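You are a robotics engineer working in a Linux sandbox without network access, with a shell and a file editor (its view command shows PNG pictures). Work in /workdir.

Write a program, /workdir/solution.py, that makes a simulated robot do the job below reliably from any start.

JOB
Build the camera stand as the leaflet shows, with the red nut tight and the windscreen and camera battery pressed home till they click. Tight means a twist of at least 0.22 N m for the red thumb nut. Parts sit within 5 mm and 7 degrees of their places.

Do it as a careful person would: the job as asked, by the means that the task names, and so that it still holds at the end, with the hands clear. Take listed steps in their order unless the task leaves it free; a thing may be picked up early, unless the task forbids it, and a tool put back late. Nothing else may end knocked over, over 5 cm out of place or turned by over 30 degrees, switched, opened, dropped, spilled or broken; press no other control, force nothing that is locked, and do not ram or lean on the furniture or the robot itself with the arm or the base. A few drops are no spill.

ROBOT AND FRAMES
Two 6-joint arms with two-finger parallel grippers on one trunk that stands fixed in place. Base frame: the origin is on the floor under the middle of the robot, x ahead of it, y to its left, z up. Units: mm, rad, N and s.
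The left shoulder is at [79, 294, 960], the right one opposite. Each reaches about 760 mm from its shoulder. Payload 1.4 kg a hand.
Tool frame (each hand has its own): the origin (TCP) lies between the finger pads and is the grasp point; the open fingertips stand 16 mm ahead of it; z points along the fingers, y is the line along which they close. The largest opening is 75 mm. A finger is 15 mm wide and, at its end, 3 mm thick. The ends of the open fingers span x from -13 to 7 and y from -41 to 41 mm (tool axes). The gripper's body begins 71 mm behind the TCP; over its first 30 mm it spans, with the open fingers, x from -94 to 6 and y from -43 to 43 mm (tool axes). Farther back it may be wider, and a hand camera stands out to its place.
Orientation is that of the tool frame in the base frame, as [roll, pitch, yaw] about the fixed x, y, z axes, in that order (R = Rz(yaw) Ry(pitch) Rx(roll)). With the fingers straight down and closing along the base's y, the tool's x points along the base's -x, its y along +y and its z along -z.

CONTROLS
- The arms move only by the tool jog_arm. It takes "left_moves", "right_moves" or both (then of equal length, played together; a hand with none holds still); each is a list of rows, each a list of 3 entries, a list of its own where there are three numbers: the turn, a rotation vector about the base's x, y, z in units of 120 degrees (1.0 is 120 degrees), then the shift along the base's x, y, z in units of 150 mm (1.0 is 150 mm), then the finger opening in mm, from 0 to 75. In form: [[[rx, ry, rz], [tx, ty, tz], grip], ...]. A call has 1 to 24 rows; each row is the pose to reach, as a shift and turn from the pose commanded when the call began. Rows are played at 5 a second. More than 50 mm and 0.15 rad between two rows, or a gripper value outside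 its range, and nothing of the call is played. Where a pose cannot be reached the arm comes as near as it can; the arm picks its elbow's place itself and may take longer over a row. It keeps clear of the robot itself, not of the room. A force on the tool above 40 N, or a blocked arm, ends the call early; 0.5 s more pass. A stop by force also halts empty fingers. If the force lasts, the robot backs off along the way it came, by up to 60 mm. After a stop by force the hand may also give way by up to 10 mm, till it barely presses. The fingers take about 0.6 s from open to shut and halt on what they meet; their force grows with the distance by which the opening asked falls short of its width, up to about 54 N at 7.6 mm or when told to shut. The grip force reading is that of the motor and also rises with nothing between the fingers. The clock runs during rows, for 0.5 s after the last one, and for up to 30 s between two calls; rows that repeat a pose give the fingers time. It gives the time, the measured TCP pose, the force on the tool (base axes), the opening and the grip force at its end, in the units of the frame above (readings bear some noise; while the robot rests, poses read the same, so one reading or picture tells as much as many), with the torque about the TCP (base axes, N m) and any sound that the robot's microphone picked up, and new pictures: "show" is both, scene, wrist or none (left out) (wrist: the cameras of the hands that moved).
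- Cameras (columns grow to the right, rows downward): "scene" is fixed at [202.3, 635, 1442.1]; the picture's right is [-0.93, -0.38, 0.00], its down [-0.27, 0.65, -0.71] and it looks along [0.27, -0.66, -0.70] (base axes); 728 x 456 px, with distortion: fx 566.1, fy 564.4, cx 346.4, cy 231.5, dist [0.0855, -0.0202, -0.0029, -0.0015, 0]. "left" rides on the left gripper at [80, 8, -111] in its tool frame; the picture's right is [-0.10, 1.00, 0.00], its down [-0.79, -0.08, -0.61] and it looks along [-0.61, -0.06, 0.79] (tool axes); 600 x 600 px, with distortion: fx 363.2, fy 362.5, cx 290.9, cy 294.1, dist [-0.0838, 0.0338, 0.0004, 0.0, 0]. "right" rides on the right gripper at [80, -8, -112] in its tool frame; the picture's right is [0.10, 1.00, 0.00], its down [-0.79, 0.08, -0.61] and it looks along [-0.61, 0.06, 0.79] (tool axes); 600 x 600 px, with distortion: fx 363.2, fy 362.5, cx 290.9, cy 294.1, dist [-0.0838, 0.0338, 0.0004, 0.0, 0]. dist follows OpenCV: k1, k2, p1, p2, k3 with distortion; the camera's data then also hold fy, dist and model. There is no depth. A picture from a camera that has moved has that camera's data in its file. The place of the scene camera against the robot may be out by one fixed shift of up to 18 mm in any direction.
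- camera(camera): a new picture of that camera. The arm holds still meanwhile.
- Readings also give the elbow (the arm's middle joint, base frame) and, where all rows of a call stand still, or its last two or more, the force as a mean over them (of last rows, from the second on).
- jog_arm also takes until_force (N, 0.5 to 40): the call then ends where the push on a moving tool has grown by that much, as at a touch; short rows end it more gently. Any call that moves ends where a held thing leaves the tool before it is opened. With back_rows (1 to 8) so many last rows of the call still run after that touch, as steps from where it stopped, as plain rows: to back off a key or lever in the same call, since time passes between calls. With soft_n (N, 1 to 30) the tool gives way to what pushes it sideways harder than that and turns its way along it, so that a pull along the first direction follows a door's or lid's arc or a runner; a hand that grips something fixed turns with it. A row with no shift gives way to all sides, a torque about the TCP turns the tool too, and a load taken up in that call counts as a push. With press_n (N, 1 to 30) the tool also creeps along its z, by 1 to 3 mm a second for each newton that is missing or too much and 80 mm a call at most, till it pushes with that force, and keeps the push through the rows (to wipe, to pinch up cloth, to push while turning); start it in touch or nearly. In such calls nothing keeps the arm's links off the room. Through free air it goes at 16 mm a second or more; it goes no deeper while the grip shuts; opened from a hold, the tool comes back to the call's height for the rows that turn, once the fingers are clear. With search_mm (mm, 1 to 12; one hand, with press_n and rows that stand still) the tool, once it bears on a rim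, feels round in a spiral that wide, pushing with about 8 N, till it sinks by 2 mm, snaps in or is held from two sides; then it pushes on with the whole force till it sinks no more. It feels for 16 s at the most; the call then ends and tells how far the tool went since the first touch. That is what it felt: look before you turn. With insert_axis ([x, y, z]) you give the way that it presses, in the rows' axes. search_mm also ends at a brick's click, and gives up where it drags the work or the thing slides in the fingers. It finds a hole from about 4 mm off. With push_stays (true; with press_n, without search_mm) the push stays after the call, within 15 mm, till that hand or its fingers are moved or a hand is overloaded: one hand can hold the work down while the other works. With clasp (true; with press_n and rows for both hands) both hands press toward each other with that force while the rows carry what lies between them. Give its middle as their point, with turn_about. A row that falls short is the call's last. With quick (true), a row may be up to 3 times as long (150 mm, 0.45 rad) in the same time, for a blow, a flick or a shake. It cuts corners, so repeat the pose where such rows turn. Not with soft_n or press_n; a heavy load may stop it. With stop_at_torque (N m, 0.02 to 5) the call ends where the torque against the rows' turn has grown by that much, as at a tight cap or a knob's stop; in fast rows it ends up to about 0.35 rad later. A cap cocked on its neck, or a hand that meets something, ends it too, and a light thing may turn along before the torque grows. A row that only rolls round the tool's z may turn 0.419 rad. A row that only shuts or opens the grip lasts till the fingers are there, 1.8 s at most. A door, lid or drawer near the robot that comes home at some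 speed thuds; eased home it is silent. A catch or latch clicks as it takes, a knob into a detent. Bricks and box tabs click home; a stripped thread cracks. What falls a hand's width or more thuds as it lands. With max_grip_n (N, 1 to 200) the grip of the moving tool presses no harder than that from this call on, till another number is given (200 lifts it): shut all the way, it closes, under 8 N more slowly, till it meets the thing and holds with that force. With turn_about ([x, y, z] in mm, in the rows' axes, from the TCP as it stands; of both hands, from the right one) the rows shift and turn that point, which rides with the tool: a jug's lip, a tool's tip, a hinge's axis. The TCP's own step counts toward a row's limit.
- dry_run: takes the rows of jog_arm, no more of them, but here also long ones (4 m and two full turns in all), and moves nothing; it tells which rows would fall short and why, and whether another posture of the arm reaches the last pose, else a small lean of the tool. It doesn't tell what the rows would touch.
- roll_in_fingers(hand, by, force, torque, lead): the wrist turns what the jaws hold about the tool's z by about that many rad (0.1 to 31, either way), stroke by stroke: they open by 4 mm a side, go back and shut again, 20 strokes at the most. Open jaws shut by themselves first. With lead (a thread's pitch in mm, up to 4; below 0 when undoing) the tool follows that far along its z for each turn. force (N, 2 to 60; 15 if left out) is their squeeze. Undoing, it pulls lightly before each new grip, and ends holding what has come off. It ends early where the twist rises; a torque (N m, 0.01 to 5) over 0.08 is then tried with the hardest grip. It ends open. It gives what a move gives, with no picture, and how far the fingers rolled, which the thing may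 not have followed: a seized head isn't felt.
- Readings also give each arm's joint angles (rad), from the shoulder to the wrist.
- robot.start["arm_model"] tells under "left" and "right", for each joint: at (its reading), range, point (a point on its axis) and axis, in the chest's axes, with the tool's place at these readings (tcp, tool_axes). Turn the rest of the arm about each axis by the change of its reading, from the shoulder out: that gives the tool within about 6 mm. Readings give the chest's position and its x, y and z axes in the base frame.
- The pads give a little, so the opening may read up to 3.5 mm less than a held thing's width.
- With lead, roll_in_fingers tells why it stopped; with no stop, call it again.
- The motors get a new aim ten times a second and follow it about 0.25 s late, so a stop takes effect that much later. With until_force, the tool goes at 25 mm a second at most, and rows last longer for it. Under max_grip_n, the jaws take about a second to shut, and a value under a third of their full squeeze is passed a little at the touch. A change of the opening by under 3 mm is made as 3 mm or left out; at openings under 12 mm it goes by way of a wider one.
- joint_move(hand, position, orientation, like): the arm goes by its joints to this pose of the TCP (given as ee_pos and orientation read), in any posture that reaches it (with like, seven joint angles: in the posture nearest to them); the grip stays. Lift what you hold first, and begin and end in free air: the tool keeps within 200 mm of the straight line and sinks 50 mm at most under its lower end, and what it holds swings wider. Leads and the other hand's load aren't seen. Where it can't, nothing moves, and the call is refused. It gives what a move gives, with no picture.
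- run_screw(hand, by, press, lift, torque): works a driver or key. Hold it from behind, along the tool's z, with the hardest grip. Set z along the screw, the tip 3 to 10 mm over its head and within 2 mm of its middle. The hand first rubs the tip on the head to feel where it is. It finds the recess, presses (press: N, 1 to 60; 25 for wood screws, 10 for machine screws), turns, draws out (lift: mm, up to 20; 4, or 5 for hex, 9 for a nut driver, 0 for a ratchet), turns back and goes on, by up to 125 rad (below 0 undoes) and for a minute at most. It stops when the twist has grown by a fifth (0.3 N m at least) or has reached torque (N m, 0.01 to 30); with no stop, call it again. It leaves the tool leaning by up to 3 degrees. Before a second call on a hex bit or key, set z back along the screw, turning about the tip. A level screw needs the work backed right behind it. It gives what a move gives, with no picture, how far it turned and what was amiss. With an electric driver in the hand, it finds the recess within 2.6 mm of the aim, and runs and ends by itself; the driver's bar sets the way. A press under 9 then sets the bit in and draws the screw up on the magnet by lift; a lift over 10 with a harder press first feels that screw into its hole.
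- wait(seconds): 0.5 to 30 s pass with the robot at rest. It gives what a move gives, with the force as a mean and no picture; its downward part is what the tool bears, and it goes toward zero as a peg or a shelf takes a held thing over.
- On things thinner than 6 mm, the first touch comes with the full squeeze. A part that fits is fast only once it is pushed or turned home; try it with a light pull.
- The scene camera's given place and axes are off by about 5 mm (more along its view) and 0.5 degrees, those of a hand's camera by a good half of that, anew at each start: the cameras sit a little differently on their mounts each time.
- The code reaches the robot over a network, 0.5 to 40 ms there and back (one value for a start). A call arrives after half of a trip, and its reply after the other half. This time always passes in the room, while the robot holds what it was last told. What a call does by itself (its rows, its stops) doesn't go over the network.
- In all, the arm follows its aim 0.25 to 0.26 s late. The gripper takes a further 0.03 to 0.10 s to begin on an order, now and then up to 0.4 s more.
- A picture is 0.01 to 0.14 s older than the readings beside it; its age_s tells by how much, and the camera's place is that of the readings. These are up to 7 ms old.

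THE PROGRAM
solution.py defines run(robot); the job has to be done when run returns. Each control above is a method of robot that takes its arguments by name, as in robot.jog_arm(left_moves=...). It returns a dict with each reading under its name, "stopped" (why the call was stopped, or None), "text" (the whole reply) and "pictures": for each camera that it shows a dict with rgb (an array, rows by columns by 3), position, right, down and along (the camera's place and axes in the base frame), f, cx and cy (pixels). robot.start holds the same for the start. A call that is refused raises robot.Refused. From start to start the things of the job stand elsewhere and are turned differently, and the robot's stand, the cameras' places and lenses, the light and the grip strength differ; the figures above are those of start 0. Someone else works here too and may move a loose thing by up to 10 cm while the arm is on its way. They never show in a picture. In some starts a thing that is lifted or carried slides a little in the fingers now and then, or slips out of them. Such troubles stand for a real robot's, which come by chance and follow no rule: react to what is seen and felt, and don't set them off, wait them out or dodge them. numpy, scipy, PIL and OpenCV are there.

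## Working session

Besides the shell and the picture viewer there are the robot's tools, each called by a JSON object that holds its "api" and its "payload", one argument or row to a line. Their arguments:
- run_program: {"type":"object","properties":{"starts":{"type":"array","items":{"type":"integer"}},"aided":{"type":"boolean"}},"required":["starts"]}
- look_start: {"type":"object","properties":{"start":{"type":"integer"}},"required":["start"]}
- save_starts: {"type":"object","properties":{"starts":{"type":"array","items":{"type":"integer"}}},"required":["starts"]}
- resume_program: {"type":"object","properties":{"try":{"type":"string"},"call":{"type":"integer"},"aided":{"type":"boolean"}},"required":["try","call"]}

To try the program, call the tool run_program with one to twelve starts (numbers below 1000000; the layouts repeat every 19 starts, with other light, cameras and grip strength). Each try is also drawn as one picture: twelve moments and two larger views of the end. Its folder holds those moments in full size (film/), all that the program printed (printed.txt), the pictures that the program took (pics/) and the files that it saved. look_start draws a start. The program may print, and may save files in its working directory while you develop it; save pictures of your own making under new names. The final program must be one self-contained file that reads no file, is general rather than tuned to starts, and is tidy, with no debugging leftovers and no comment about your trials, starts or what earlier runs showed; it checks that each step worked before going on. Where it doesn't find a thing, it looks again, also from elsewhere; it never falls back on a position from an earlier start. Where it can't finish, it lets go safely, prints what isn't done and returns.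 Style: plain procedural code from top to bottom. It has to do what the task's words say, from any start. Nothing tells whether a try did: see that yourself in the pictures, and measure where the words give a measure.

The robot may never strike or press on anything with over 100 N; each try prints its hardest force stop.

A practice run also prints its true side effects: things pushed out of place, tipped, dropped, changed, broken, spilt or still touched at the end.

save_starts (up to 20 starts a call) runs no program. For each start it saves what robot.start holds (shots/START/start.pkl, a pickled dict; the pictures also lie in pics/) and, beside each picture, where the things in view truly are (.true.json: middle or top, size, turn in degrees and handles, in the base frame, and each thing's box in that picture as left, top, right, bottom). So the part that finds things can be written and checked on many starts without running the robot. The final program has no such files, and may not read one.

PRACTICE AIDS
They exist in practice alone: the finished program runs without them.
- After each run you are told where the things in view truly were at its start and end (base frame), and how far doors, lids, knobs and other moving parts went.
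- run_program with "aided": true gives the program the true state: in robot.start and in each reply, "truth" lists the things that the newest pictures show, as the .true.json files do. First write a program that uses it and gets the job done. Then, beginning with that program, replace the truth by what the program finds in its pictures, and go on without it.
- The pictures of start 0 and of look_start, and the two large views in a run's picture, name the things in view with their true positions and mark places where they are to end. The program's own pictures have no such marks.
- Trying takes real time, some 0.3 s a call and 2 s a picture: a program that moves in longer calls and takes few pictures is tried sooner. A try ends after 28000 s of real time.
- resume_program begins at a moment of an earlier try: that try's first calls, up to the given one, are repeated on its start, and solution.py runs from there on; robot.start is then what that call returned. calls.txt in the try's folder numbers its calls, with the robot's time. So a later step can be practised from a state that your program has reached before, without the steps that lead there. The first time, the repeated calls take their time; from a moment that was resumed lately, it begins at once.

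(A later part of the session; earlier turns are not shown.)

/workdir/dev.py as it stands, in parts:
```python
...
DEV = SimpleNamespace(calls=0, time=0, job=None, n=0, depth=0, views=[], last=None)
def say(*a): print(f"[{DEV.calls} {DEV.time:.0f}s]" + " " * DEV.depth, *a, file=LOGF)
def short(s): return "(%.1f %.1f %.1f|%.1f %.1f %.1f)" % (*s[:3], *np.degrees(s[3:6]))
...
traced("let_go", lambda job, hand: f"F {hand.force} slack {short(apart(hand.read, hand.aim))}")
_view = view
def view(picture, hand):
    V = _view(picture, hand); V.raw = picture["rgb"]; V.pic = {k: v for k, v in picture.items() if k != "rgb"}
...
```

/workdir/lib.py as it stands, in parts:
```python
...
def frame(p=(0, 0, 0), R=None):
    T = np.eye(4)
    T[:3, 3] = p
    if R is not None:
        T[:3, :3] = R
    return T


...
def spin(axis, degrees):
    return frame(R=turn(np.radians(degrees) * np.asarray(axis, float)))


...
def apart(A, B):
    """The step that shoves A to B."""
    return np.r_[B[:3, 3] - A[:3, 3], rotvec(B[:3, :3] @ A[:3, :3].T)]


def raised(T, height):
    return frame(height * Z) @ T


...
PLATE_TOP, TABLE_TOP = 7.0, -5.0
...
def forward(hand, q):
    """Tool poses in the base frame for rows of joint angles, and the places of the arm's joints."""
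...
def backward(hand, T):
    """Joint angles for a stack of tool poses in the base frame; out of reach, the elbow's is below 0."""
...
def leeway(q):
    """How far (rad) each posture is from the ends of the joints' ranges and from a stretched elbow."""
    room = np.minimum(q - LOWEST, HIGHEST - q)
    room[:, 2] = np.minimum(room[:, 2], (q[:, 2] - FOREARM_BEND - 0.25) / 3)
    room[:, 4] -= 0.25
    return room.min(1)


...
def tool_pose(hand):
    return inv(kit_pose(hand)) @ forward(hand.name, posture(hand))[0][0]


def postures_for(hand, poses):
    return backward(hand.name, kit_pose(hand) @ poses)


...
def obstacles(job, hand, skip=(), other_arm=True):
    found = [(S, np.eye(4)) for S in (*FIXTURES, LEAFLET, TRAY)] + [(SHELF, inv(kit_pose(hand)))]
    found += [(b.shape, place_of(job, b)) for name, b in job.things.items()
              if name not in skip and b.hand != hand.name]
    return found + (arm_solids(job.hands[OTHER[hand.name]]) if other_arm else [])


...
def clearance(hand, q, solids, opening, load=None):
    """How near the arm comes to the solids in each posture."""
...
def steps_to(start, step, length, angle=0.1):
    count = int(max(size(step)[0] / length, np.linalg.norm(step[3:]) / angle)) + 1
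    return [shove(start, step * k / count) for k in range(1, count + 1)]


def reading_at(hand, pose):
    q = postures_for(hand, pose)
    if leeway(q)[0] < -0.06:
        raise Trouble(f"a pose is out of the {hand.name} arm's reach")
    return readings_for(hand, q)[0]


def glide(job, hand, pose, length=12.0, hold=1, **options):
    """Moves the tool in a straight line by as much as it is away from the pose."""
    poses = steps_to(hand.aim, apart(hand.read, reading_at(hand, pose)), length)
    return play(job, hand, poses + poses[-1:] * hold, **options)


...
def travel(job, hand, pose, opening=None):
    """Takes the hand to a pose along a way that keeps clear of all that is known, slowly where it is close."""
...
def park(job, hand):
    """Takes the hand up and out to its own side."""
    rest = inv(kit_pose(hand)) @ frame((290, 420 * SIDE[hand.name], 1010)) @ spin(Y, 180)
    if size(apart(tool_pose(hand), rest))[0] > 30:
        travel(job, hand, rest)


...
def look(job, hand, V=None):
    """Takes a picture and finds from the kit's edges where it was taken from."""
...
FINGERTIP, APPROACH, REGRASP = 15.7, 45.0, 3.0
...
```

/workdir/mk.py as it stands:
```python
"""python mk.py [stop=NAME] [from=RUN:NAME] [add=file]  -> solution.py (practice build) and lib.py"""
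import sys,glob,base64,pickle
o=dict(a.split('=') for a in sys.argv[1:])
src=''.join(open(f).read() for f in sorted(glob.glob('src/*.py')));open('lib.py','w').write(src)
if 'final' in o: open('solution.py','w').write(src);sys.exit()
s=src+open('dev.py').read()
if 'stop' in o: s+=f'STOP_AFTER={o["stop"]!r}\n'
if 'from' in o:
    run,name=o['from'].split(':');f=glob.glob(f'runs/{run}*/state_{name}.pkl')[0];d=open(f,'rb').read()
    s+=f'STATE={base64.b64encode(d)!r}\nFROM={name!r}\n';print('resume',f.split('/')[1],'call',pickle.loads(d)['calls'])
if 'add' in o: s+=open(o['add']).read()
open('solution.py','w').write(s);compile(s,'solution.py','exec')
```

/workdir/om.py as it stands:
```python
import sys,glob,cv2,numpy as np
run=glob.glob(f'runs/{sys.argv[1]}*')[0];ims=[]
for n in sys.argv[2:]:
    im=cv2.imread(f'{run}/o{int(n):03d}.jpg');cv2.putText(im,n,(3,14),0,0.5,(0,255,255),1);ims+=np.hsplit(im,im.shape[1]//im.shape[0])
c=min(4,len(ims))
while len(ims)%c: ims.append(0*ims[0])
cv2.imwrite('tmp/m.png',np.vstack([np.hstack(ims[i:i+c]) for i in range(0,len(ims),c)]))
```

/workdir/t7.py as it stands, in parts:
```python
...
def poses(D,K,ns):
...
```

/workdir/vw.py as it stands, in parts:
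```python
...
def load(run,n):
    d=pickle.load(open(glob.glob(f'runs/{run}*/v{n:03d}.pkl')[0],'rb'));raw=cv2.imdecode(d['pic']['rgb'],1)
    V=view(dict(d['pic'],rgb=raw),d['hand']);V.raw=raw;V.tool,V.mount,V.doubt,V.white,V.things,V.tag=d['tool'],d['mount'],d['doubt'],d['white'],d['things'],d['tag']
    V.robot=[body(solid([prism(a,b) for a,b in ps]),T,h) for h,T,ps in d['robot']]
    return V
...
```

```bash
cd /workdir && cut -c1-230 runs/018*/log.txt | grep -v "home_in\|STATE" | sed -n '1,95p'
```

```text
[101 167s] make_sure windscreen [390, 368] calls 4 changed False
[101 167s] take windscreen right w30.0 p[-150.  -181.    19.3] tilt31 az33 grasp [ 6.7  0.  25.9] [-0.9  0.  -0.5]
[103 172s] o040 r kit0.87 (0.7 0.3 0.2|-0.0 0.0 0.0) windscreen 0.92/141 (3.5 2.1 -1.0|3.5 -0.2 -0.9)
[109 180s] o041 r kit0.87 (-0.0 -0.0 -0.5|-0.1 0.2 -0.0) windscreen 0.94/126 (0.7 -0.1 -4.3|0.2 3.2 0.3)
[109 180s] put_in windscreen p[ 62.7 -79.6  85.7] tilt57 az90
[115 193s] o043 r kit0.89 (0.1 -0.0 -0.4|-0.0 -0.1 -0.0) l kit0.88 (-1.3 -1.4 0.3|-0.1 -0.1 -0.2) windscreen 0.97/231 (0.6 0.1 -0.6|0.2 0.2 -0.2) microphone 0.94/141 (-0.1 -0.1 0.3|-0.2 -0.0 0.0)
[115 193s] misfit 35 (0.2 3.2 -15.5|0.2 0.4 -0.0) F [-5.3  1.1  0.9]
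[120 201s] o045 r kit0.90 (-0.1 -0.3 0.5|-0.0 -0.0 -0.0) l kit0.87 (-0.9 -0.5 0.0|-0.0 -0.0 -0.0) windscreen 0.81/264 (-0.3 0.1 0.1|-0.1 -1.0 -0.5) microphone 0.92/109 (-0.1 -0.1 -0.4|0.0 0.1 0.0)
[120 201s] misfit 35 (-0.3 0.5 0.0|0.9 0.5 0.0) F [-9.7  2.1  2. ]
[123 207s] shake 2 slack (-2.2 -0.7 -3.3|-0.5 -0.3 -0.1) F [-7.7  1.3  3.3]
[124 212s] shake 3.5 slack (-1.8 -1.5 -3.9|-1.0 -0.3 -0.1) F [ 7.5 -2.3  0.1]
[125 217s] sink [22.  14.2  6.3 -1.5] reached 10.7 (-0.6 1.1 10.7|0.5 -0.6 0.3) slack (-0.8 -1.1 -4.1|-1.1 -0.0 -0.4) F [ 7.6 -1.9  0.1]
[127 217s] o047 r kit0.94 (-0.3 -0.6 -0.6|0.0 0.0 -0.1) l kit0.85 (-0.7 -0.3 -0.2|0.1 0.0 -0.1) windscreen 0.86/264 (-0.2 0.0 0.3|0.1 -0.0 -0.2) microphone 0.98/44 (-0.2 -0.1 -0.0|0.1 -0.4 0.1)
[127 217s] misfit 0 (-0.0 -1.4 -9.9|-0.4 0.3 -0.0) F [ 7.6 -1.9  0.1]
[127 217s] let_go F [ 7.6 -1.9  0.1] slack (-0.8 -1.1 -4.1|-1.1 -0.0 -0.4)
[131 220s] o049 r kit0.92 (0.2 0.2 0.6|0.0 -0.2 0.1) l kit0.83 (-0.6 -0.3 -0.0|0.0 -0.0 -0.1) windscreen 0.93/307 (1.0 -1.8 -0.3|-0.8 0.4 -1.0)
[136 236s] press (0.0 -0.4 4.0|-0.1 -0.1 -0.0) (-0.3 -0.6 -2.4|-0.2 -0.0 0.1) [-1.6 -0.4  2.4]
[137 237s] press (-0.4 0.3 1.6|-0.1 -0.2 0.0) (0.1 -1.3 -3.0|-0.1 0.0 0.0) [-0.5 -0.6  1.9]
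[138 238s] press (2.7 0.2 0.7|0.1 -1.0 -0.0) (-2.9 -1.2 -5.2|-0.3 0.8 0.1) [-3.3 -0.5  3.4]
[139 240s] press (4.5 0.9 0.1|0.1 -1.6 0.1) (-4.7 -1.9 -7.7|-0.4 1.4 0.0) [-0.2 -0.5  4.2]
[140 241s] press (6.8 2.1 -0.6|0.4 -2.6 0.2) (-6.9 -3.2 -10.1|-0.7 2.4 -0.2) [-1.2 -0.8  5.5]
[141 242s] press (7.3 2.6 -1.1|0.7 -3.1 0.4) (-7.4 -3.7 -12.7|-1.0 3.0 -0.3) [-1.2 -0.4  5.7]
[142 244s] press (10.0 4.0 -1.8|1.1 -4.1 0.7) (-10.0 -5.1 -15.1|-1.3 4.0 -0.6) [-1.  -0.2  7.1]
[144 244s] o051 r kit0.82 (1.5 -1.6 2.0|0.1 -0.4 -0.1) l kit0.93 (-0.5 -0.1 -0.0|0.0 -0.0 -0.0) windscreen 0.94/267 (0.8 1.1 0.1|-1.5 1.8 -0.1)
[147 246s] o053 r kit0.83 (-0.3 -1.9 -2.1|-0.1 0.3 -0.2) l kit0.92 (-0.4 -0.0 0.0|0.0 -0.0 -0.0) windscreen 0.85/310 (-1.5 -0.5 0.3|1.0 -2.4 0.5)
[147 246s] DONE windscreen offset 10.0 mm 1.1 deg
[147 246s] make_sure post [269] calls 0 changed False
[148 250s] take post left w20.0 p[102.3 175.2  96.4] tilt75 az0 grasp [ 2.6  0.  95.7] [-1.   0.  -0.3]
[150 256s] o054 l kit0.85 (0.1 -3.2 -0.1|-0.1 -0.1 -0.5) post 0.94/239 (0.7 0.1 0.1|-0.1 2.2 0.3)
[155 263s] o055 l kit1.00 (-0.4 0.0 -0.8|0.1 0.1 -0.0) post 0.91/145 (0.8 0.2 -2.4|0.3 -5.3 0.2)
[155 263s] put_in post p[ 62.2  -0.2 102.7] tilt70 az0
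[159 273s] o057 l kit1.00 (0.1 0.3 -0.4|0.1 0.1 0.0) r kit0.76 (0.5 -1.4 0.0|0.0 0.1 -0.1) post 0.89/336 (-0.2 -0.1 1.6|-0.2 2.1 0.1)
[159 273s] misfit 41.3 (5.4 -3.1 -10.6|-0.8 -3.2 0.2) F [-0.4  0.1  0.1]
[164 280s] o059 l kit1.00 (0.2 0.0 -0.0|-0.0 0.0 -0.0) r kit0.78 (0.3 -1.1 -0.1|-0.0 0.0 -0.1) post 0.87/356 (0.5 -0.1 0.6|-0.0 -0.0 0.0)
[164 280s] misfit 41.3 (0.6 0.3 2.6|-0.2 -0.2 0.0) F [-4.9  5.9 -0.8]
[165 282s] shake 2 slack (1.7 -1.3 1.3|-0.6 -0.6 -0.0) F [-4.7  3.6  3.8]
[167 289s] shake 2 slack (1.2 -1.3 1.4|-0.8 -0.4 -0.1) F [-1.7  1.5  0.8]
[169 296s] shake 2 slack (1.0 -3.1 2.6|-0.5 -0.2 -0.3) F [-0.8 -0.2  0.4]
[172 304s] shake 2 slack (1.8 -1.6 2.7|-0.4 -0.7 -0.1) F [-0.2 -0.4  0.2]
[173 310s] sink [28.3 20.8 13.4  5.9 -1.5] reached 1.0 (0.8 1.2 1.0|0.1 -0.9 0.4) slack (0.8 -2.1 4.0|-0.6 0.0 -0.2) F [-1.9  1.2 -0.2]
[175 310s] o061 l kit0.72 (-0.3 -1.3 -0.6|0.0 -0.1 -0.1) r kit0.79 (0.3 -0.7 -0.1|-0.0 0.0 -0.1) post 0.82/329 (0.7 0.1 -0.6|0.2 1.0 -0.1)
[175 310s] misfit 0 (-0.0 -0.8 0.0|0.0 -0.0 -0.2) F [-1.9  1.2 -0.2]
[175 310s] let_go F [-1.9  1.2 -0.2] slack (0.8 -2.1 4.0|-0.6 0.0 -0.2)
[179 313s] o063 l kit0.85 (0.5 0.0 -0.5|0.2 0.0 -0.0) r kit0.82 (0.2 -0.6 -0.0|-0.0 0.0 -0.0) post 0.74/512 (-0.3 -0.9 -0.3|0.0 0.2 -0.7)
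[179 313s] DONE post offset 0.4 mm 0.6 deg
[179 313s] make_sure arm [2373, 2298] calls 0 changed False
[180 319s] take arm left w32.0 p[ 33.9 279.6  20.5] tilt15 az48 grasp [-11.7   0.   21.3] [-0.3  0.  -1. ]
[183 325s] o064 l kit0.74 (0.1 -1.7 1.1|-0.0 -0.1 -0.3) arm 0.90/530 (0.8 0.1 -0.5|0.6 0.7 -0.3)
[189 333s] o065 l kit0.90 (-1.1 -1.5 -0.5|-0.0 0.2 -0.3) arm 0.91/342 (-3.7 -0.0 -1.6|-0.5 -0.4 -0.1)
[189 333s] set_down [-57.5 219.    0. ]
[192 340s] o066 l kit0.91 (1.0 1.1 0.3|0.3 -0.1 0.3) arm 0.86/342 (0.1 0.0 -0.6|0.1 0.3 0.1)
[194 344s] let_go F [ 4.8 -1.   1.3] slack (-0.3 -0.6 -0.8|-0.2 0.1 -0.4)
[196 347s] make_sure arm [] calls 0 changed False
[197 352s] take arm right w32.0 p[-69.5 198.2  18. ] tilt45 az60 grasp [-24.   0.  18.] [ 0.7  0.  -0.7]
[200 358s] o067 r kit0.87 (1.1 -1.0 1.0|0.0 -0.1 -0.1) arm 0.87/501 (-0.3 -0.4 -0.3|0.2 -0.1 -0.3)
[205 364s] o068 r kit0.93 (-0.2 -0.8 -1.2|-0.1 0.2 -0.1) arm 0.78/463 (0.7 0.2 0.0|0.5 0.5 0.1)
[205 364s] put_in arm p[ 39.   -0.  185.3] tilt45 az0
[210 375s] o070 r kit0.96 (-1.2 1.7 0.4|-0.0 -0.1 0.2) l kit0.91 (1.4 1.1 0.5|-0.0 -0.1 0.1) arm 0.82/1000 (-0.0 -0.1 -0.1|0.0 -0.2 0.0) post 0.93/315 (0.2 0.0 0.7|-0.0 -0.2 0.2)
[210 375s] misfit 33 (1.3 0.7 -11.5|0.3 -0.8 -0.3) F [4.4 3.2 0.3]
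[215 382s] o072 r kit0.97 (-0.3 0.4 0.1|-0.0 -0.0 0.0) l kit0.92 (0.5 0.8 0.1|-0.0 0.0 0.1) arm 0.83/994 (-0.1 0.0 -0.1|-0.1 -0.1 0.0) post 0.92/301 (0.1 0.0 0.1|-0.1 -0.0 -0.0)
[215 382s] misfit 33 (0.2 1.4 -2.2|-0.0 0.4 0.4) F [4.1 3.4 0.9]
[218 385s] o074 r kit0.97 (-0.5 0.6 0.3|0.0 -0.1 0.0) l kit0.92 (0.6 0.6 -0.0|-0.0 0.0 0.0) arm 0.83/991 (0.0 -0.0 0.0|0.0 0.0 0.0) post 0.93/297 (0.1 -0.0 -0.1|0.0 -0.0 -0.1)
[218 385s] misfit 33 (-0.3 -0.2 -0.9|-0.1 0.1 -0.2) F [1.7 0.9 1. ]
[222 392s] sink [20.  12.8  5.7 -1.5] reached 0.1 (2.4 1.0 0.1|0.3 -0.7 0.0) slack (-1.1 0.9 -1.3|0.1 0.4 0.3) F [2.4 2.  2.1]
[224 392s] o076 r kit0.91 (-0.1 0.4 0.3|0.0 -0.0 0.0) l kit0.94 (0.1 0.4 -0.1|0.0 0.0 0.0) arm 0.83/904 (0.1 -0.1 -0.1|-0.0 0.0 0.1) post 0.98/215 (-0.0 0.1 0.2|-0.4 0.7 0.3)
[224 392s] misfit 0 (-0.5 0.0 -0.4|-0.7 1.4 0.3) F [2.4 2.  2.1]
[224 392s] let_go F [2.4 2.  2.1] slack (-1.1 0.9 -1.3|0.1 0.4 0.3)
[228 395s] o078 r kit0.92 (0.6 -1.0 -0.1|0.0 -0.0 -0.1) l kit0.93 (0.1 0.4 -0.1|-0.0 0.0 0.0) arm 0.35/1025 (3.0 -0.6 0.3|-0.2 1.1 -0.1)
[228 395s] DONE arm offset 0.7 mm 1.6 deg
[228 395s] make_sure nut [375] calls 0 changed False
[230 401s] take nut right w32.3 p[-133.2  -60.9   22.5] tilt44 az26 grasp [ 0.  9. 24.] [ 0.  -0.7 -0.7]
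[232 405s] o079 r kit0.85 (0.1 0.3 -0.1|0.0 0.2 0.1) nut 0.92/117 (2.5 0.3 -0.0|-0.9 -2.2 -1.0)
[238 412s] o080 r kit0.77 (0.4 -0.3 -0.6|-0.0 0.0 0.0) nut 0.99/109 (-0.1 -0.1 -2.2|-0.4 0.8 0.6)
[238 412s] put_in nut p[ 57.2  -0.7 204.9] tilt45 az17
[242 422s] o082 r kit0.85 (0.1 0.8 1.3|0.2 -0.2 0.1) l kit0.88 (0.6 0.8 0.3|-0.0 -0.0 0.2) nut 0.92/191 (0.2 -0.0 -0.3|-0.0 0.2 0.3) post 0.98/292 (-0.0 -0.1 0.1|0.4 -1.4 -0.2)
[242 422s] misfit 18.2 (-5.5 -3.4 -18.9|-0.6 -1.2 -0.0) F [-4.6 -2.5 -1.8]
[246 427s] o084 r kit0.76 (0.5 -1.5 -0.3|-0.1 0.0 -0.2) l kit0.90 (0.2 0.6 0.2|0.0 0.0 0.1) nut 0.95/183 (-0.0 0.0 0.1|-0.0 -0.0 0.0) post 0.98/320 (0.0 0.3 -0.0|-0.2 -0.1 -0.1)
[246 427s] misfit 18.2 (0.2 1.7 0.5|0.3 -0.6 0.0) F [6.3 1.7 1.5]
[250 432s] o086 r kit0.78 (0.7 -1.1 0.6|0.0 -0.1 -0.2) l kit0.89 (0.2 0.4 -0.0|-0.0 0.0 0.1) nut 0.98/179 (0.1 -0.0 -0.1|0.1 -0.1 0.1) post 0.94/316 (0.0 0.0 -0.1|0.1 0.0 0.2)
[250 432s] misfit 18.2 (-0.5 0.3 -2.5|0.3 0.6 0.0) F [-1.6 -0.3  1.9]
[252 436s] shake 2 slack (-3.3 -0.0 -6.7|-0.4 1.1 0.0) F [1.6 1.7 6.1]
[253 441s] shake 3.5 slack (-3.6 -2.0 -7.6|-0.6 1.5 -0.0) F [ 1.3 -0.1  3. ]
[254 446s] sink [ 5.2 -1.5] reached 5.0 (4.7 2.5 5.0|0.8 -2.3 0.2) slack (-3.9 -1.2 -7.1|-0.7 1.5 -0.2) F [2.4 2.  6. ]
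[256 446s] o088 r kit1.00 (0.6 -0.1 0.8|0.1 -0.1 -0.0) l kit0.90 (-0.1 0.0 0.0|-0.0 -0.0 -0.0) nut 0.94/179 (-0.6 0.1 -0.3|0.0 4.4 0.1) post 0.99/283 (-0.1 -0.1 0.0|-0.7 1.6 -0.1)
[256 446s] misfit 0 (0.3 -0.5 -6.1|-0.3 -0.2 0.0) F [2.4 2.  6. ]
[256 446s] DONE nut offset 191.0 mm 130.3 deg
[256 446s] make_sure camera [923, 755, 577, 570] calls 0 changed False
[257 452s] take camera right w40.0 p[ -58.7 -166.3   45.9] tilt43 az67 grasp [-5.4  0.  45.4] [ 0.7  0.  -0.7]
[259 457s] o089 r kit0.83 (-1.4 -0.7 -0.5|-0.1 0.2 -0.0) camera 0.96/181 (1.7 1.2 -0.4|-0.6 0.3 0.1)
[265 464s] o090 r kit0.80 (0.0 -0.9 -0.9|-0.1 0.1 -0.2) camera 0.81/278 (-0.0 0.0 0.3|-0.9 0.3 0.0)
[265 464s] put_in camera p[-21.6   1.8 205.4] tilt46 az-1
[270 476s] o092 r kit0.92 (-1.2 1.4 0.4|0.0 -0.0 0.3) l kit0.87 (0.9 1.0 -0.3|-0.0 0.1 0.2) camera 0.81/455 (0.2 0.0 -0.3|-0.2 -0.2 -0.3) arm 0.34/1033 (0.2 -0.1 -0.4|-0.1 -1.6 1.3)
[270 476s] misfit 27 (2.7 2.7 -10.9|0.6 -1.0 -0.6) F [3.  2.6 0. ]
[275 483s] o094 r kit0.90 (-0.7 0.4 0.6|0.0 -0.1 -0.0) l kit0.86 (0.5 0.5 -0.1|-0.0 0.1 0.1) camera 0.83/452 (0.1 -0.1 -0.2|0.2 0.0 0.1) arm 0.29/946 (0.4 0.1 -0.8|0.4 0.6 1.6)
[275 483s] misfit 27 (0.3 -0.1 -1.8|-0.0 0.2 0.0) F [1.2 0.9 0.6]
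```

```bash
cd /workdir && python - <<'E'
s=open('dev.py').read()
s=s.replace("_view = view\n",'''_play = play
PLAYS = open("plays.pkl", "wb")
def play(job, hand, poses, *a, **k):
    try: return _play(job, hand, poses, *a, **k)
    finally:
        pickle.dump(dict(call=DEV.calls, hand=hand.name, aim=hand.aim, last=poses[-1], read=hand.read, force=hand.force, torque=hand.torque, load=hand.load, width=hand.width,
                         joints=DEV.last.get(hand.name + "_joint angles"), still=len(poses) > 1 and np.allclose(poses[-1], poses[-2])), PLAYS); PLAYS.flush()
_view = view
''')
open('dev.py','w').write(s)
E
python mk.py from=016:windscreen stop=post; cut -c1-230 runs/018*/log.txt | grep -v "home_in\|STATE" | sed -n '96,125p'; python om.py 018 78 88
```

```text
resume 016_start5 call 97
[277 487s] shake 2 slack (-3.0 -1.2 -6.4|-0.5 1.2 -0.1) F [-2.8 -2.3  3.2]
[278 492s] shake 3.5 slack (-3.3 -0.7 -5.5|-0.4 1.4 -0.0) F [1.8 1.7 5.1]
[279 498s] sink [14.   6.2 -1.5] reached 12.5 (4.7 2.8 12.5|0.7 -2.0 -0.4) slack (-3.0 -0.9 -5.8|-0.4 1.4 -0.2) F [3.1 3.2 4. ]
[281 498s] o096 r kit0.88 (0.4 -0.3 0.9|0.1 -0.1 -0.0) l kit0.86 (0.4 0.4 -0.3|-0.0 0.1 -0.0) camera 0.81/370 (0.2 -0.1 -0.0|0.3 0.3 0.2) arm 0.36/791 (-1.0 0.4 -1.1|0.5 -1.1 -0.5)
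[281 498s] misfit 0 (-6.2 -3.3 -13.2|-0.7 1.8 0.8) F [3.1 3.2 4. ]
[281 498s] let_go F [3.1 3.2 4. ] slack (-3.0 -0.9 -5.8|-0.4 1.4 -0.2)
[282 499s]    > jog_arm right {'max_grip_n': 200} F [1.0, 0.1, 1.2] T [0.01, -0.06, 0.0] w 48.8 0.0 | ['heard: thud']
[283 501s]    > jog_arm right {} F [-1.4, -2.4, -2.1] T [0.06, -0.02, 0.08] w 48.8 0.0 | ['heard: thud']
[285 501s] o098 r kit0.89 (0.5 -1.3 -0.2|-0.1 0.0 -0.1) l kit0.88 (0.1 0.2 0.0|0.0 0.0 -0.0) camera 0.24/414 (-1.5 2.3 0.9|3.3 -2.0 1.1)
[285 501s] DONE camera offset 14.5 mm 2.1 deg
[285 501s] make_sure battery [138] calls 0 changed False
[287 508s] take battery right w25.0 p[ -29.5 -283.1   22.7] tilt3 az58 grasp [16.7  0.  27. ] [-1.  0. -0.]
[289 514s] o099 r kit0.82 (-0.7 1.2 0.6|-0.1 0.1 0.2) battery 0.98/95 (-0.6 -0.0 0.8|-2.3 1.0 0.8)
[294 520s] o100 r kit0.74 (-0.5 0.7 -0.8|-0.0 0.1 0.0) battery 1.00/68 (-0.1 -0.0 -2.1|0.2 -3.6 -0.1)
[294 520s] put_in battery p[-26.5   4.6 234.1] tilt89 az-1
[299 532s] o102 r kit0.00 (0.6 -0.4 0.5|0.1 -0.1 -0.1) l kit0.88 (0.2 0.6 -0.1|-0.1 0.0 0.1) battery 0.92/122 (-0.4 0.1 0.7|0.0 1.4 -0.1) camera 0.12/601 (-0.3 -0.1 3.6|0.2 -0.6 0.1)
[299 532s] misfit 28 (0.5 -0.4 -16.4|0.6 -1.5 -0.3) F [-0.4  0.   1.8]
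[303 537s] o104 r kit0.00 (0.5 -0.7 0.9|0.1 -0.1 -0.1) l kit0.89 (-0.1 0.4 -0.1|-0.0 -0.0 0.0) battery 0.93/68 (-1.1 0.1 0.9|-0.2 2.4 -0.1) camera 0.14/636 (0.6 0.1 2.4|-0.2 0.7 -0.8)
[303 537s] misfit 28 (-0.2 -0.6 0.2|-0.2 -2.4 -0.2) F [0.2 0.9 2.4]
[307 542s] o106 r kit0.00 (-0.3 -0.1 -0.3|-0.1 0.0 -0.0) l kit0.88 (0.2 0.3 0.1|-0.0 -0.0 0.1) battery 0.92/76 (-1.1 0.1 0.8|-0.3 0.3 -0.2) camera 0.12/633 (0.3 0.2 -1.0|-0.2 1.3 -0.7)
[307 542s] misfit 28 (-0.2 0.0 -1.4|-0.0 -0.2 -0.1) F [0.5 1.2 2.1]
[309 546s] sink [15.   7.5] reached 7.0 (0.2 0.8 7.0|0.2 0.2 0.3) slack (-0.0 -0.6 1.0|-0.3 0.2 0.1) F [-0.2 -1.2  3.8]
[311 546s] o108 r kit0.00 (0.1 0.0 0.5|0.1 -0.1 -0.0) l kit0.89 (0.1 0.2 0.0|-0.0 -0.0 0.0) battery 0.93/14 (1.4 0.0 -0.3|-0.0 0.8 -0.0) camera 0.15/437 (0.2 0.0 -1.2|0.0 0.0 -0.5)
[311 546s] run:1904 run:1798 <lambda>:1900 mount_part:1885 mount_part:1765 g:1826 put_in:1725 misfit:1868 misfit:1671 Trouble('the battery does not show in the right hand')
[311 546s] END real 237 s
```

{"api": "resume_program", "payload": {
  "try": "016_start5",
  "call": 97
}}

```text
start 5: the program ran to its end; ended at 322 s after 89 calls; force stops 0; side effects: none; picture: runs/019_start5/film.png
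truly, at the start (base frame, mm): silver post middle [603.0, 125.0, 839.0], turned -90.0 degrees; blue camera arm middle [553.0, 254.0, 755.0], turned 141.0 degrees; black camera middle [441.0, -211.0, 775.0], turned -26.0 degrees; small lamp middle [603.0, -230.0, 797.0], turned -90.0 degrees; white diffuser middle [528.0, -305.0, 770.0], turned -90.0 degrees; silver microphone middle [618.0, -320.0, 789.0], turned -90.0 degrees; red thumb nut middle [373.0, -107.0, 756.0], turned -105.0 degrees; yellow camera battery middle [464.0, -341.0, 751.0], turned 153.0 degrees; orange windscreen middle [354.0, -227.0, 759.0], turned -57.0 degrees; stand plate middle [498.0, -50.0, 767.0], turned -90.0 degrees; grey kit board middle [508.0, -50.0, 755.0], turned -90.0 degrees
truly, at the end (base frame, mm): silver post middle [560.0, -50.0, 847.0], turned -90.0 degrees; blue camera arm middle [553.0, 254.0, 755.0], turned 141.0 degrees; black camera middle [442.0, -211.0, 775.0], turned -26.0 degrees; small lamp middle [559.0, 26.0, 805.0], turned -90.0 degrees; white diffuser middle [553.0, 26.0, 845.0], turned -90.0 degrees; silver microphone middle [560.0, -126.0, 797.0], turned -105.0 degrees; red thumb nut middle [373.0, -107.0, 756.0], turned -105.0 degrees; orange windscreen middle [560.0, -126.0, 837.0], turned 179.0 degrees; stand plate middle [498.0, -50.0, 767.0], turned -90.0 degrees; grey kit board middle [508.0, -50.0, 755.0], turned -90.0 degrees; stand leaflet middle [799.0, -47.0, 873.0], turned -92.0 degrees
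```

View /workdir/tmp/m.png

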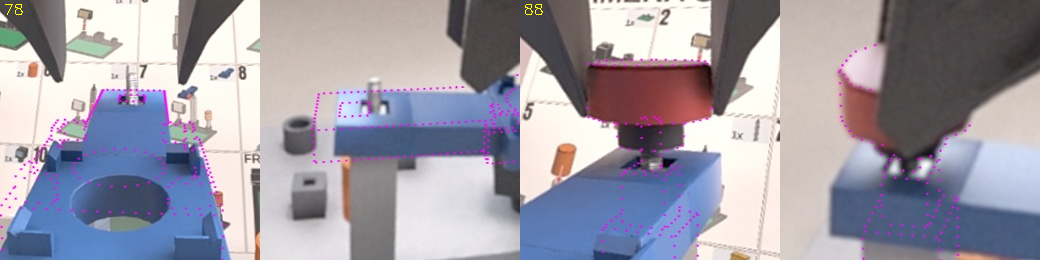

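```bash
cd /workdir && cat > s1.py <<'E'
from vw import *
def plays(run):
    f=open(glob.glob(f'runs/{run}*/plays.pkl')[0],'rb');r=[]
    while True:
        try: r.append(pickle.load(f))
        except EOFError: return r
def jac(h,q):
    T=forward(h,np.vstack([q,q+1e-5*np.eye(6)]))[0]
    return np.array([apart(T[0],t) for t in T[1:]]).T/1e-5
if __name__=='__main__':
  R=[]
  for run in sys.argv[1:]:
    for p in plays(run):
        q=backward(p['hand'],p['read'])[0];qa=backward(p['hand'],p['aim'])[0];J=jac(p['hand'],q)
        tau=-(J[:3].T@p['force']/1000+J[3:].T@p['torque'])
        R.append((np.degrees(qa-q),tau,p['still'],p['call']))
  D=np.array([r[0] for r in R]);Tq=np.array([r[1] for r in R])
  for j in range(6):
    k=np.polyfit(np.radians(D[:,j]),Tq[:,j],1);print(j,'K %.1f off %.2f'%tuple(k),'res %.2f'%np.std(Tq[:,j]-np.polyval(k,np.radians(D[:,j]))),'dq sd %.2f max %.2f'%(D[:,j].std(),abs(D[:,j]).max()),'tau sd %.2f'%Tq[:,j].std())
  for r in R[:45]: print(r[3],r[0],r[1],r[2])
E
python s1.py 019
```

```text
0 K 35.7 off -0.04 res 0.78 dq sd 0.15 max 0.49 tau sd 0.78
1 K 58.1 off 0.46 res 1.09 dq sd 0.28 max 0.67 tau sd 1.12
2 K 60.2 off -0.24 res 0.82 dq sd 0.50 max 1.92 tau sd 0.97
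3 K 6.2 off -0.07 res 0.49 dq sd 0.84 max 2.35 tau sd 0.49
4 K 6.4 off 0.06 res 0.31 dq sd 0.82 max 3.55 tau sd 0.32
5 K -7.2 off 0.01 res 0.15 dq sd 0.31 max 0.66 tau sd 0.15
99 [-0.24  0.62 -0.53  0.08  0.07 -0.12] [-0.02 -0.21 -1.13 -0.72  0.16 -0.1 ] True
100 [ 0.1   0.44 -0.36  0.39 -0.44 -0.35] [-0.02  0.71  0.57  0.19  0.26 -0.08] True
102 [-0.   -0.4   0.17  0.16  0.45 -0.36] [-0.23  0.57  0.48  0.09  0.19 -0.06] True
104 [ 0.3  -0.1  -0.01  0.06  0.48  0.39] [ 0.32  0.65  0.49  0.18 -0.14  0.08] True
105 [ 0.09  0.29  0.11 -0.64  0.22  0.34] [ 0.22  0.01 -1.   -0.56 -0.1  -0.01] True
106 [ 0.25  0.35  0.07 -0.37  0.27  0.09] [ 0.04 -0.02 -0.22 -0.15 -0.02  0.  ] True
107 [ 0.28  0.01  0.13 -0.06  0.25  0.  ] [-0.01 -0.86 -0.58 -0.15 -0.03  0.  ] True
110 [-0.05  0.61 -0.1  -0.43 -0.64  0.23] [-0.09  0.76  0.29 -0.09  0.19 -0.  ] True
112 [ 0.02  0.42 -0.06 -0.42 -0.11 -0.1 ] [-0.02  0.95  0.58  0.21 -0.01 -0.04] True
115 [-0.03 -0.39  0.6  -0.31 -0.23 -0.07] [-2.81 -0.08 -1.59 -1.18  0.45  0.53] False
116 [-0.08  0.29  0.12 -0.17 -0.12 -0.47] [ 0.    0.99  0.5  -0.    0.34  0.01] False
117 [-0.13 -0.08  0.38 -0.17  0.05 -0.61] [-0.99 -0.19 -1.41 -1.05  0.22  0.35] False
120 [-0.1  -0.15  0.73 -0.53  0.2  -0.56] [ 0.61  0.71  0.44  0.07  0.23 -0.04] False
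123 [-0.08  0.36 -0.39  0.11  0.2  -0.63] [-0.07  0.51  0.22 -0.06  0.21 -0.04] True
124 [-0.09  0.07  0.27 -0.28  0.19 -0.5 ] [-0.3   0.57  0.01 -0.22  0.35  0.04] True
125 [-0.04  0.15  0.56 -0.66  0.72 -0.63] [-1.9   0.81 -0.78 -0.92  0.59  0.29] True
126 [ 0.07 -0.09  1.12 -1.34  2.85 -0.29] [-1.15  2.08 -0.1  -0.89  0.96  0.22] True
127 [ 0.09 -0.38  1.35 -1.57  3.41  0.6 ] [ 2.35  2.01  2.02  0.74  0.25 -0.34] False
128 [ 0.02 -0.67  1.92 -1.99  3.55  0.36] [ 1.81  2.08  1.98  0.71  0.36 -0.32] False
131 [-0.03 -0.51  0.64 -0.28  0.42 -0.02] [ 1.33  0.13  0.8   0.57 -0.2  -0.16] True
132 [ 0.04  0.62 -0.76  0.94  0.48 -0.66] [-1.73  0.05 -1.01 -0.89  0.34  0.27] True
136 [ 0.13  0.04 -0.38  0.67 -0.07 -0.65] [ 0.44  0.99  0.83  0.32 -0.04  0.01] True
137 [-0.09 -0.2   0.46 -0.43 -0.15 -0.18] [-0.25  0.53  0.49  0.18  0.07 -0.08] False
138 [-0.05 -0.06  0.48 -0.89 -0.22  0.02] [-0.22  0.51 -0.51 -0.44  0.29 -0.19] False
139 [-0.01 -0.02  0.68 -1.05 -0.09  0.05] [-0.15  0.76  0.03 -0.12  0.24 -0.14] True
140 [-0.03 -0.12  1.04 -1.3  -0.12  0.09] [-0.12  1.06  0.59  0.15  0.17 -0.11] True
141 [-0.09 -0.06  0.98 -0.61 -0.03  0.06] [-0.12  1.06 -0.04 -0.24  0.3  -0.2 ] True
142 [-0.03  0.05  0.95  0.1   0.34  0.07] [ 0.22  2.22  1.49  0.54  0.22 -0.05] True
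143 [-0.1   0.13  0.75  1.25  0.6   0.09] [ 0.26  2.25  1.59  0.61  0.16 -0.03] True
144 [-0.18  0.25  0.73  1.83  0.66  0.09] [ 0.    2.79  1.48  0.5   0.38 -0.11] True
145 [-0.01  0.26  0.82  2.35  1.18  0.09] [ 0.06  3.27  2.12  0.78  0.41 -0.11] True
148 [ 0.05 -0.21 -0.14  0.36  0.41  0.22] [ 0.01 -1.19 -0.88 -0.29 -0.17  0.08] False
151 [-0.35 -0.31  0.38 -0.    0.35  0.21] [-0.21 -0.04  0.65  0.65  0.08  0.05] True
152 [ 0.12 -0.28  0.51 -0.43  0.    0.39] [-0.02  1.36  0.48  0.35 -0.14  0.09] True
154 [ 0.01  0.22 -0.08  0.29 -0.23  0.1 ] [ 0.21  0.74 -0.64 -0.11 -0.38  0.12] True
155 [-0.09  0.05 -0.32  0.97 -0.17 -0.28] [ 0.09  0.77 -0.67 -0.11 -0.36  0.03] True
156 [-0.29 -0.1  -0.31  1.02 -0.39 -0.42] [ 0.06 -0.44 -0.91 -0.34 -0.12  0.02] True
157 [-0.22 -0.09 -0.28  0.96 -0.51 -0.01] [ 0.09 -0.2  -1.04 -0.34 -0.19  0.02] True
158 [-0.02 -0.52 -0.2  -0.59 -0.2  -0.08] [ 0.16 -3.15 -2.28 -1.1   0.06 -0.03] True
160 [-0.49  0.21 -0.36 -1.31 -0.27 -0.55] [-0.37  0.31  0.22  0.04  0.09  0.02] True
161 [ 0.04  0.21  0.36 -0.71 -0.68 -0.36] [ 0.16  0.69  0.18  0.    0.1  -0.06] True
164 [ 0.01  0.01  0.02 -1.21 -0.06 -0.26] [ 0.23 -0.16 -0.29 -0.21 -0.1   0.09] False
165 [ 0.15  0.01 -0.15 -0.85  0.2   0.13] [ 0.03 -0.19 -0.77 -0.45 -0.27  0.12] False
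166 [ 0.18  0.03 -0.21 -1.1   0.34  0.29] [ 0.69 -0.44 -1.29 -0.75 -0.49  0.23] False
169 [ 0.07  0.   -0.1  -0.92  0.4   0.1 ] [ 0.17  0.05 -0.4  -0.27 -0.16  0.09] False
```

```bash
cd /workdir && cat > x2.py <<'E'
def mount_part(job, name):
    hand = job.hands["right"]; park(job, job.hands["left"])
    for tilt, az in ((20, 30), (45, 30), (45, 90), (60, 30)):
        pose = frame((-30, -50, PLATE_TOP)) @ spin(Z, az) @ spin(Y, 180 - tilt) @ frame((-5.6, 0, -FINGERTIP))
        if tilt > 50: pose = frame((62.3, 0, 43.3)) @ frame((0, -14, 0)) @ spin(Z, az) @ spin(Y, 180 - tilt) @ frame((-5.6, 0, -FINGERTIP))
        say("TEST", tilt, az, leeway(postures_for(hand, pose)), clearance(hand, postures_for(hand, raised(pose, 8)), obstacles(job, hand), 0))
        if clearance(hand, postures_for(hand, raised(pose, 12)), obstacles(job, hand), 0)[0] < 8: continue
        travel(job, hand, raised(pose, 20), 0)
        glide(job, hand, raised(pose, 3), 4)
        for k in range(12):
            play(job, hand, [raised(hand.aim, -2), raised(hand.aim, -4)] + [raised(hand.aim, -4)] * 3, may_stop=True)
            say("press", short(apart(pose, tool_pose(hand))), short(apart(hand.read, hand.aim)), hand.force, hand.torque * 10, np.degrees(backward("right", hand.aim)[0] - hand.q))
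            if hand.force[2] > 26: break
        V = look(job, hand); say("look", short(V.went))
        play(job, hand, steps_to(hand.aim, apart(hand.aim, reading_at(hand, raised(pose, 25))), 6))
        look(job, hand)
    raise SystemExit
E
python mk.py from=016:windscreen add=x2.py
```

```text
resume 016_start5 call 97
```

{"api": "resume_program", "payload": {
  "try": "016_start5",
  "call": 97
}}

```text
start 5: the program ran to its end; ended at 230 s after 44 calls; force stops 0; side effects: none; picture: runs/020_start5/film.png
truly, at the start (base frame, mm): silver post middle [603.0, 125.0, 839.0], turned -90.0 degrees; blue camera arm middle [553.0, 254.0, 755.0], turned 141.0 degrees; black camera middle [441.0, -211.0, 775.0], turned -26.0 degrees; small lamp middle [603.0, -230.0, 797.0], turned -90.0 degrees; white diffuser middle [528.0, -305.0, 770.0], turned -90.0 degrees; silver microphone middle [618.0, -320.0, 789.0], turned -90.0 degrees; red thumb nut middle [373.0, -107.0, 756.0], turned -105.0 degrees; yellow camera battery middle [464.0, -341.0, 751.0], turned 153.0 degrees; orange windscreen middle [354.0, -227.0, 759.0], turned -57.0 degrees; stand plate middle [498.0, -50.0, 767.0], turned -90.0 degrees; grey kit board middle [508.0, -50.0, 755.0], turned -90.0 degrees
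truly, at the end (base frame, mm): silver post middle [603.0, 125.0, 839.0], turned -90.0 degrees; blue camera arm middle [553.0, 254.0, 755.0], turned 141.0 degrees; black camera middle [442.0, -211.0, 775.0], turned -26.0 degrees; small lamp middle [559.0, 26.0, 805.0], turned -90.0 degrees; white diffuser middle [553.0, 26.0, 845.0], turned -90.0 degrees; silver microphone middle [561.0, -126.0, 797.0], turned -103.0 degrees; red thumb nut middle [373.0, -107.0, 756.0], turned -105.0 degrees; yellow camera battery middle [464.0, -341.0, 751.0], turned 153.0 degrees; orange windscreen middle [354.0, -227.0, 759.0], turned -57.0 degrees; stand plate middle [498.0, -50.0, 767.0], turned -90.0 degrees; grey kit board middle [508.0, -50.0, 755.0], turned -90.0 degrees; stand leaflet middle [799.0, -47.0, 873.0], turned -92.0 degrees
```

```bash
cd /workdir && cut -c1-200 runs/020*/log.txt
```

```text
[99 163s] TEST 20 30 [0.4] [10.5]
[102 172s] press (-0.7 -0.6 0.2|-0.4 0.5 0.0) (0.1 -0.4 -3.0|-0.1 -0.1 0.1) [-3.1 -1.4  7.7] [-0.2  0.7 -0.2] [-0.   0.3  0.3 -0.7  0.1 -0.2]
[103 173s] press (-1.0 -0.8 -0.8|-0.4 0.5 -0.1) (0.4 -0.2 -6.0|-0.1 -0.2 0.3) [-2.4 -1.  14.2] [-0.3  2.1 -0.3] [-0.   0.7  0.4 -1.2  0.  -0.3]
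[104 175s] press (-1.3 -0.7 -1.6|-0.5 0.6 -0.0) (0.7 -0.3 -9.2|-0.0 -0.3 0.2) [-2.2 -0.7 21.4] [-1.   2.8  0.2] [-0.   1.1  0.6 -1.9  0.  -0.3]
[105 176s] press (-1.4 -1.2 -2.3|-0.5 0.6 -0.0) (0.8 0.2 -12.5|-0.0 -0.3 0.2) [-3.8 -1.9 27.6] [-1.2  3.4 -0.3] [ 0.   1.6  0.6 -2.4  0.1 -0.2]
[106 176s] look (-2.1 0.5 -2.9|-0.1 -0.5 -0.0)
[108 178s] TEST 45 30 [0.6] [10.5]
[111 184s] press (2.7 0.6 1.7|0.7 -1.3 -0.0) (-4.2 -0.7 -3.9|-0.4 1.4 0.1) [-1.7 -0.5  5.9] [-0.7  0.7  0.1] [ 0.   0.1 -0.2  1.4 -0.2  0.1]
[112 185s] press (6.1 2.7 1.3|1.3 -2.3 0.0) (-7.5 -2.8 -7.6|-1.0 2.4 0.1) [-1.5 -0.4  6.3] [-0.7  0.3 -0.1] [ 0.   0.3 -0.2  2.4 -0.1  0.1]
[113 187s] press (9.3 4.7 1.0|1.8 -3.2 0.0) (-10.6 -4.8 -11.4|-1.5 3.2 0.1) [-2.5 -1.1  7.1] [-0.9  0.3  0.1] [-0.   0.4 -0.   3.1 -0.2 -0. ]
[114 188s] press (12.8 6.3 0.5|2.3 -4.1 0.0) (-14.0 -6.4 -15.0|-2.0 4.2 0.1) [-1.1 -0.3  8. ] [-0.2  0.6 -0.3] [-0.   0.5  0.   4.1 -0.1 -0. ]
[115 190s] press (16.3 8.3 -0.2|2.8 -5.2 0.1) (-17.3 -8.4 -18.5|-2.5 5.3 0.1) [-2.3 -0.7  9.5] [-0.3 -0.2 -0.3] [-0.1  0.6 -0.   5.3 -0.2 -0. ]
[116 192s] press (19.6 9.4 -0.2|3.2 -5.9 0.1) (-20.6 -9.5 -22.5|-2.9 6.0 0.1) [-2.1 -0.7 10.3] [-0.2 -0.2 -0.2] [ 0.   0.8  0.2  5.6 -0.   0. ]
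[117 193s] press (23.2 11.5 -1.1|3.6 -6.9 0.0) (-24.0 -11.5 -25.7|-3.3 6.9 0.1) [-1.6 -0.7 10.9] [-0.2 -0.5 -0.2] [-0.   0.8  0.4  6.6 -0.1 -0.1]
[118 194s] press (26.6 12.7 -2.0|4.1 -7.7 0.1) (-27.3 -12.7 -28.9|-3.9 7.8 0.1) [-1.4  0.1 12.1] [-0.4 -0.2 -0.1] [ 0.1  0.8  0.5  7.5  0.1 -0. ]
[119 196s] press (29.9 14.5 -3.0|4.7 -8.9 0.1) (-30.4 -14.5 -32.0|-4.4 8.9 0.1) [-0.9 -0.1 12.7] [-0.1 -0.2 -0.1] [ 0.   0.6  0.4  8.9  0.  -0.1]
[120 198s] press (32.7 16.5 -3.5|5.2 -9.9 0.2) (-33.1 -16.5 -35.6|-4.9 9.9 0.0) [-1.1 -0.4 14. ] [ 0.  -0.4  0.6] [-0.   0.7  0.4  9.9 -0.  -0.1]
[121 199s] press (36.5 19.1 -4.1|5.6 -10.7 0.2) (-36.8 -19.1 -39.1|-5.3 10.8 -0.0) [-0.9 -0.3 14.4] [ 0.2 -0.6 -0.1] [-0.1  0.6  0.9 10.6 -0.1 -0.1]
[122 201s] press (37.7 19.2 -5.2|5.8 -11.0 0.3) (-37.9 -19.1 -42.1|-5.5 11.1 -0.1) [-4.5 -2.  23. ] [-5.3  9.  -0.3] [-0.   1.   0.8 10.6  0.1 -0.1]
[123 201s] look (-4.7 -0.7 -0.6|0.2 -1.0 -0.1)
[125 204s] TEST 45 90 [0.4] [-0.]
[125 204s] TEST 60 30 [0.5] [8.]
[129 213s] press (0.6 0.4 1.3|0.3 -0.2 0.2) (-0.7 -1.0 -3.0|-0.5 0.2 -0.2) [-3.2 -1.3  3.3] [-0.2  0.9  0.2] [ 0.1  0.3  0.   0.1  0.4 -0.2]
[130 215s] press (3.6 1.7 1.0|0.6 -1.1 0.1) (-3.5 -2.3 -6.7|-0.9 1.0 -0.2) [-1.2 -0.3  4. ] [ 0.1  0.8 -0.2] [ 0.1  0.3  0.2  0.8  0.4 -0.2]
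[131 216s] press (3.9 3.1 -1.4|1.0 -1.4 0.6) (-3.7 -3.7 -8.3|-1.2 1.3 -0.6) [-2.6 -0.2  4.9] [ 0.   0.  -0.1] [ 0.1  0.3  0.1  1.3  0.9 -0.2]
[132 218s] press (4.8 4.6 -2.8|1.2 -1.6 0.7) (-4.6 -5.2 -10.9|-1.4 1.6 -0.7) [-5.2 -1.7  5.8] [0.  0.2 0.3] [ 0.   0.5  0.3  1.2  1.  -0.2]
[133 219s] press (6.3 5.8 -4.8|1.6 -2.3 1.0) (-5.9 -6.4 -12.9|-1.9 2.3 -1.0) [-5.2 -1.8  8.1] [-0.4  0.5  0.2] [ 0.1  0.4  0.2  2.2  1.3 -0.2]
[134 221s] press (7.3 7.2 -5.6|1.9 -2.9 0.9) (-6.8 -7.7 -16.1|-2.1 2.9 -0.9) [-4.2 -1.   8.8] [-0.6  1.1 -0.1] [-0.1  0.6  0.1  2.8  1.1 -0.3]
[135 222s] press (6.7 10.9 -8.7|2.5 -3.1 1.6) (-6.1 -11.5 -16.9|-2.7 3.1 -1.7) [-3.8  1.   6.8] [-0.6  0.  -0.5] [-0.2  0.5  0.1  3.3  1.8 -0.4]
[136 224s] press (6.7 12.3 -10.7|2.9 -3.1 2.3) (-6.1 -12.9 -18.9|-3.1 3.1 -2.4) [-10.8  -2.7  14.2] [-0.9  1.8  0.4] [-0.1  0.7  0.2  3.2  2.8 -0.4]
[137 225s] press (6.4 12.4 -12.1|3.1 -3.2 2.5) (-5.7 -12.9 -21.5|-3.3 3.1 -2.5) [-11.5  -4.1  22.1] [-10.8  17.6   1.6] [-0.   1.2 -0.   3.1  3.  -0.4]
[138 227s] press (6.3 12.5 -13.1|3.0 -3.1 2.5) (-5.6 -13.1 -24.4|-3.2 3.0 -2.5) [-16.8  -7.2  32.6] [-18.9  30.1   1.6] [-0.1  1.7 -0.   2.4  3.  -0.4]
[139 227s] look (-3.6 2.6 -0.9|-0.3 -0.5 -0.2)
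[141 230s] END real 39 s
```

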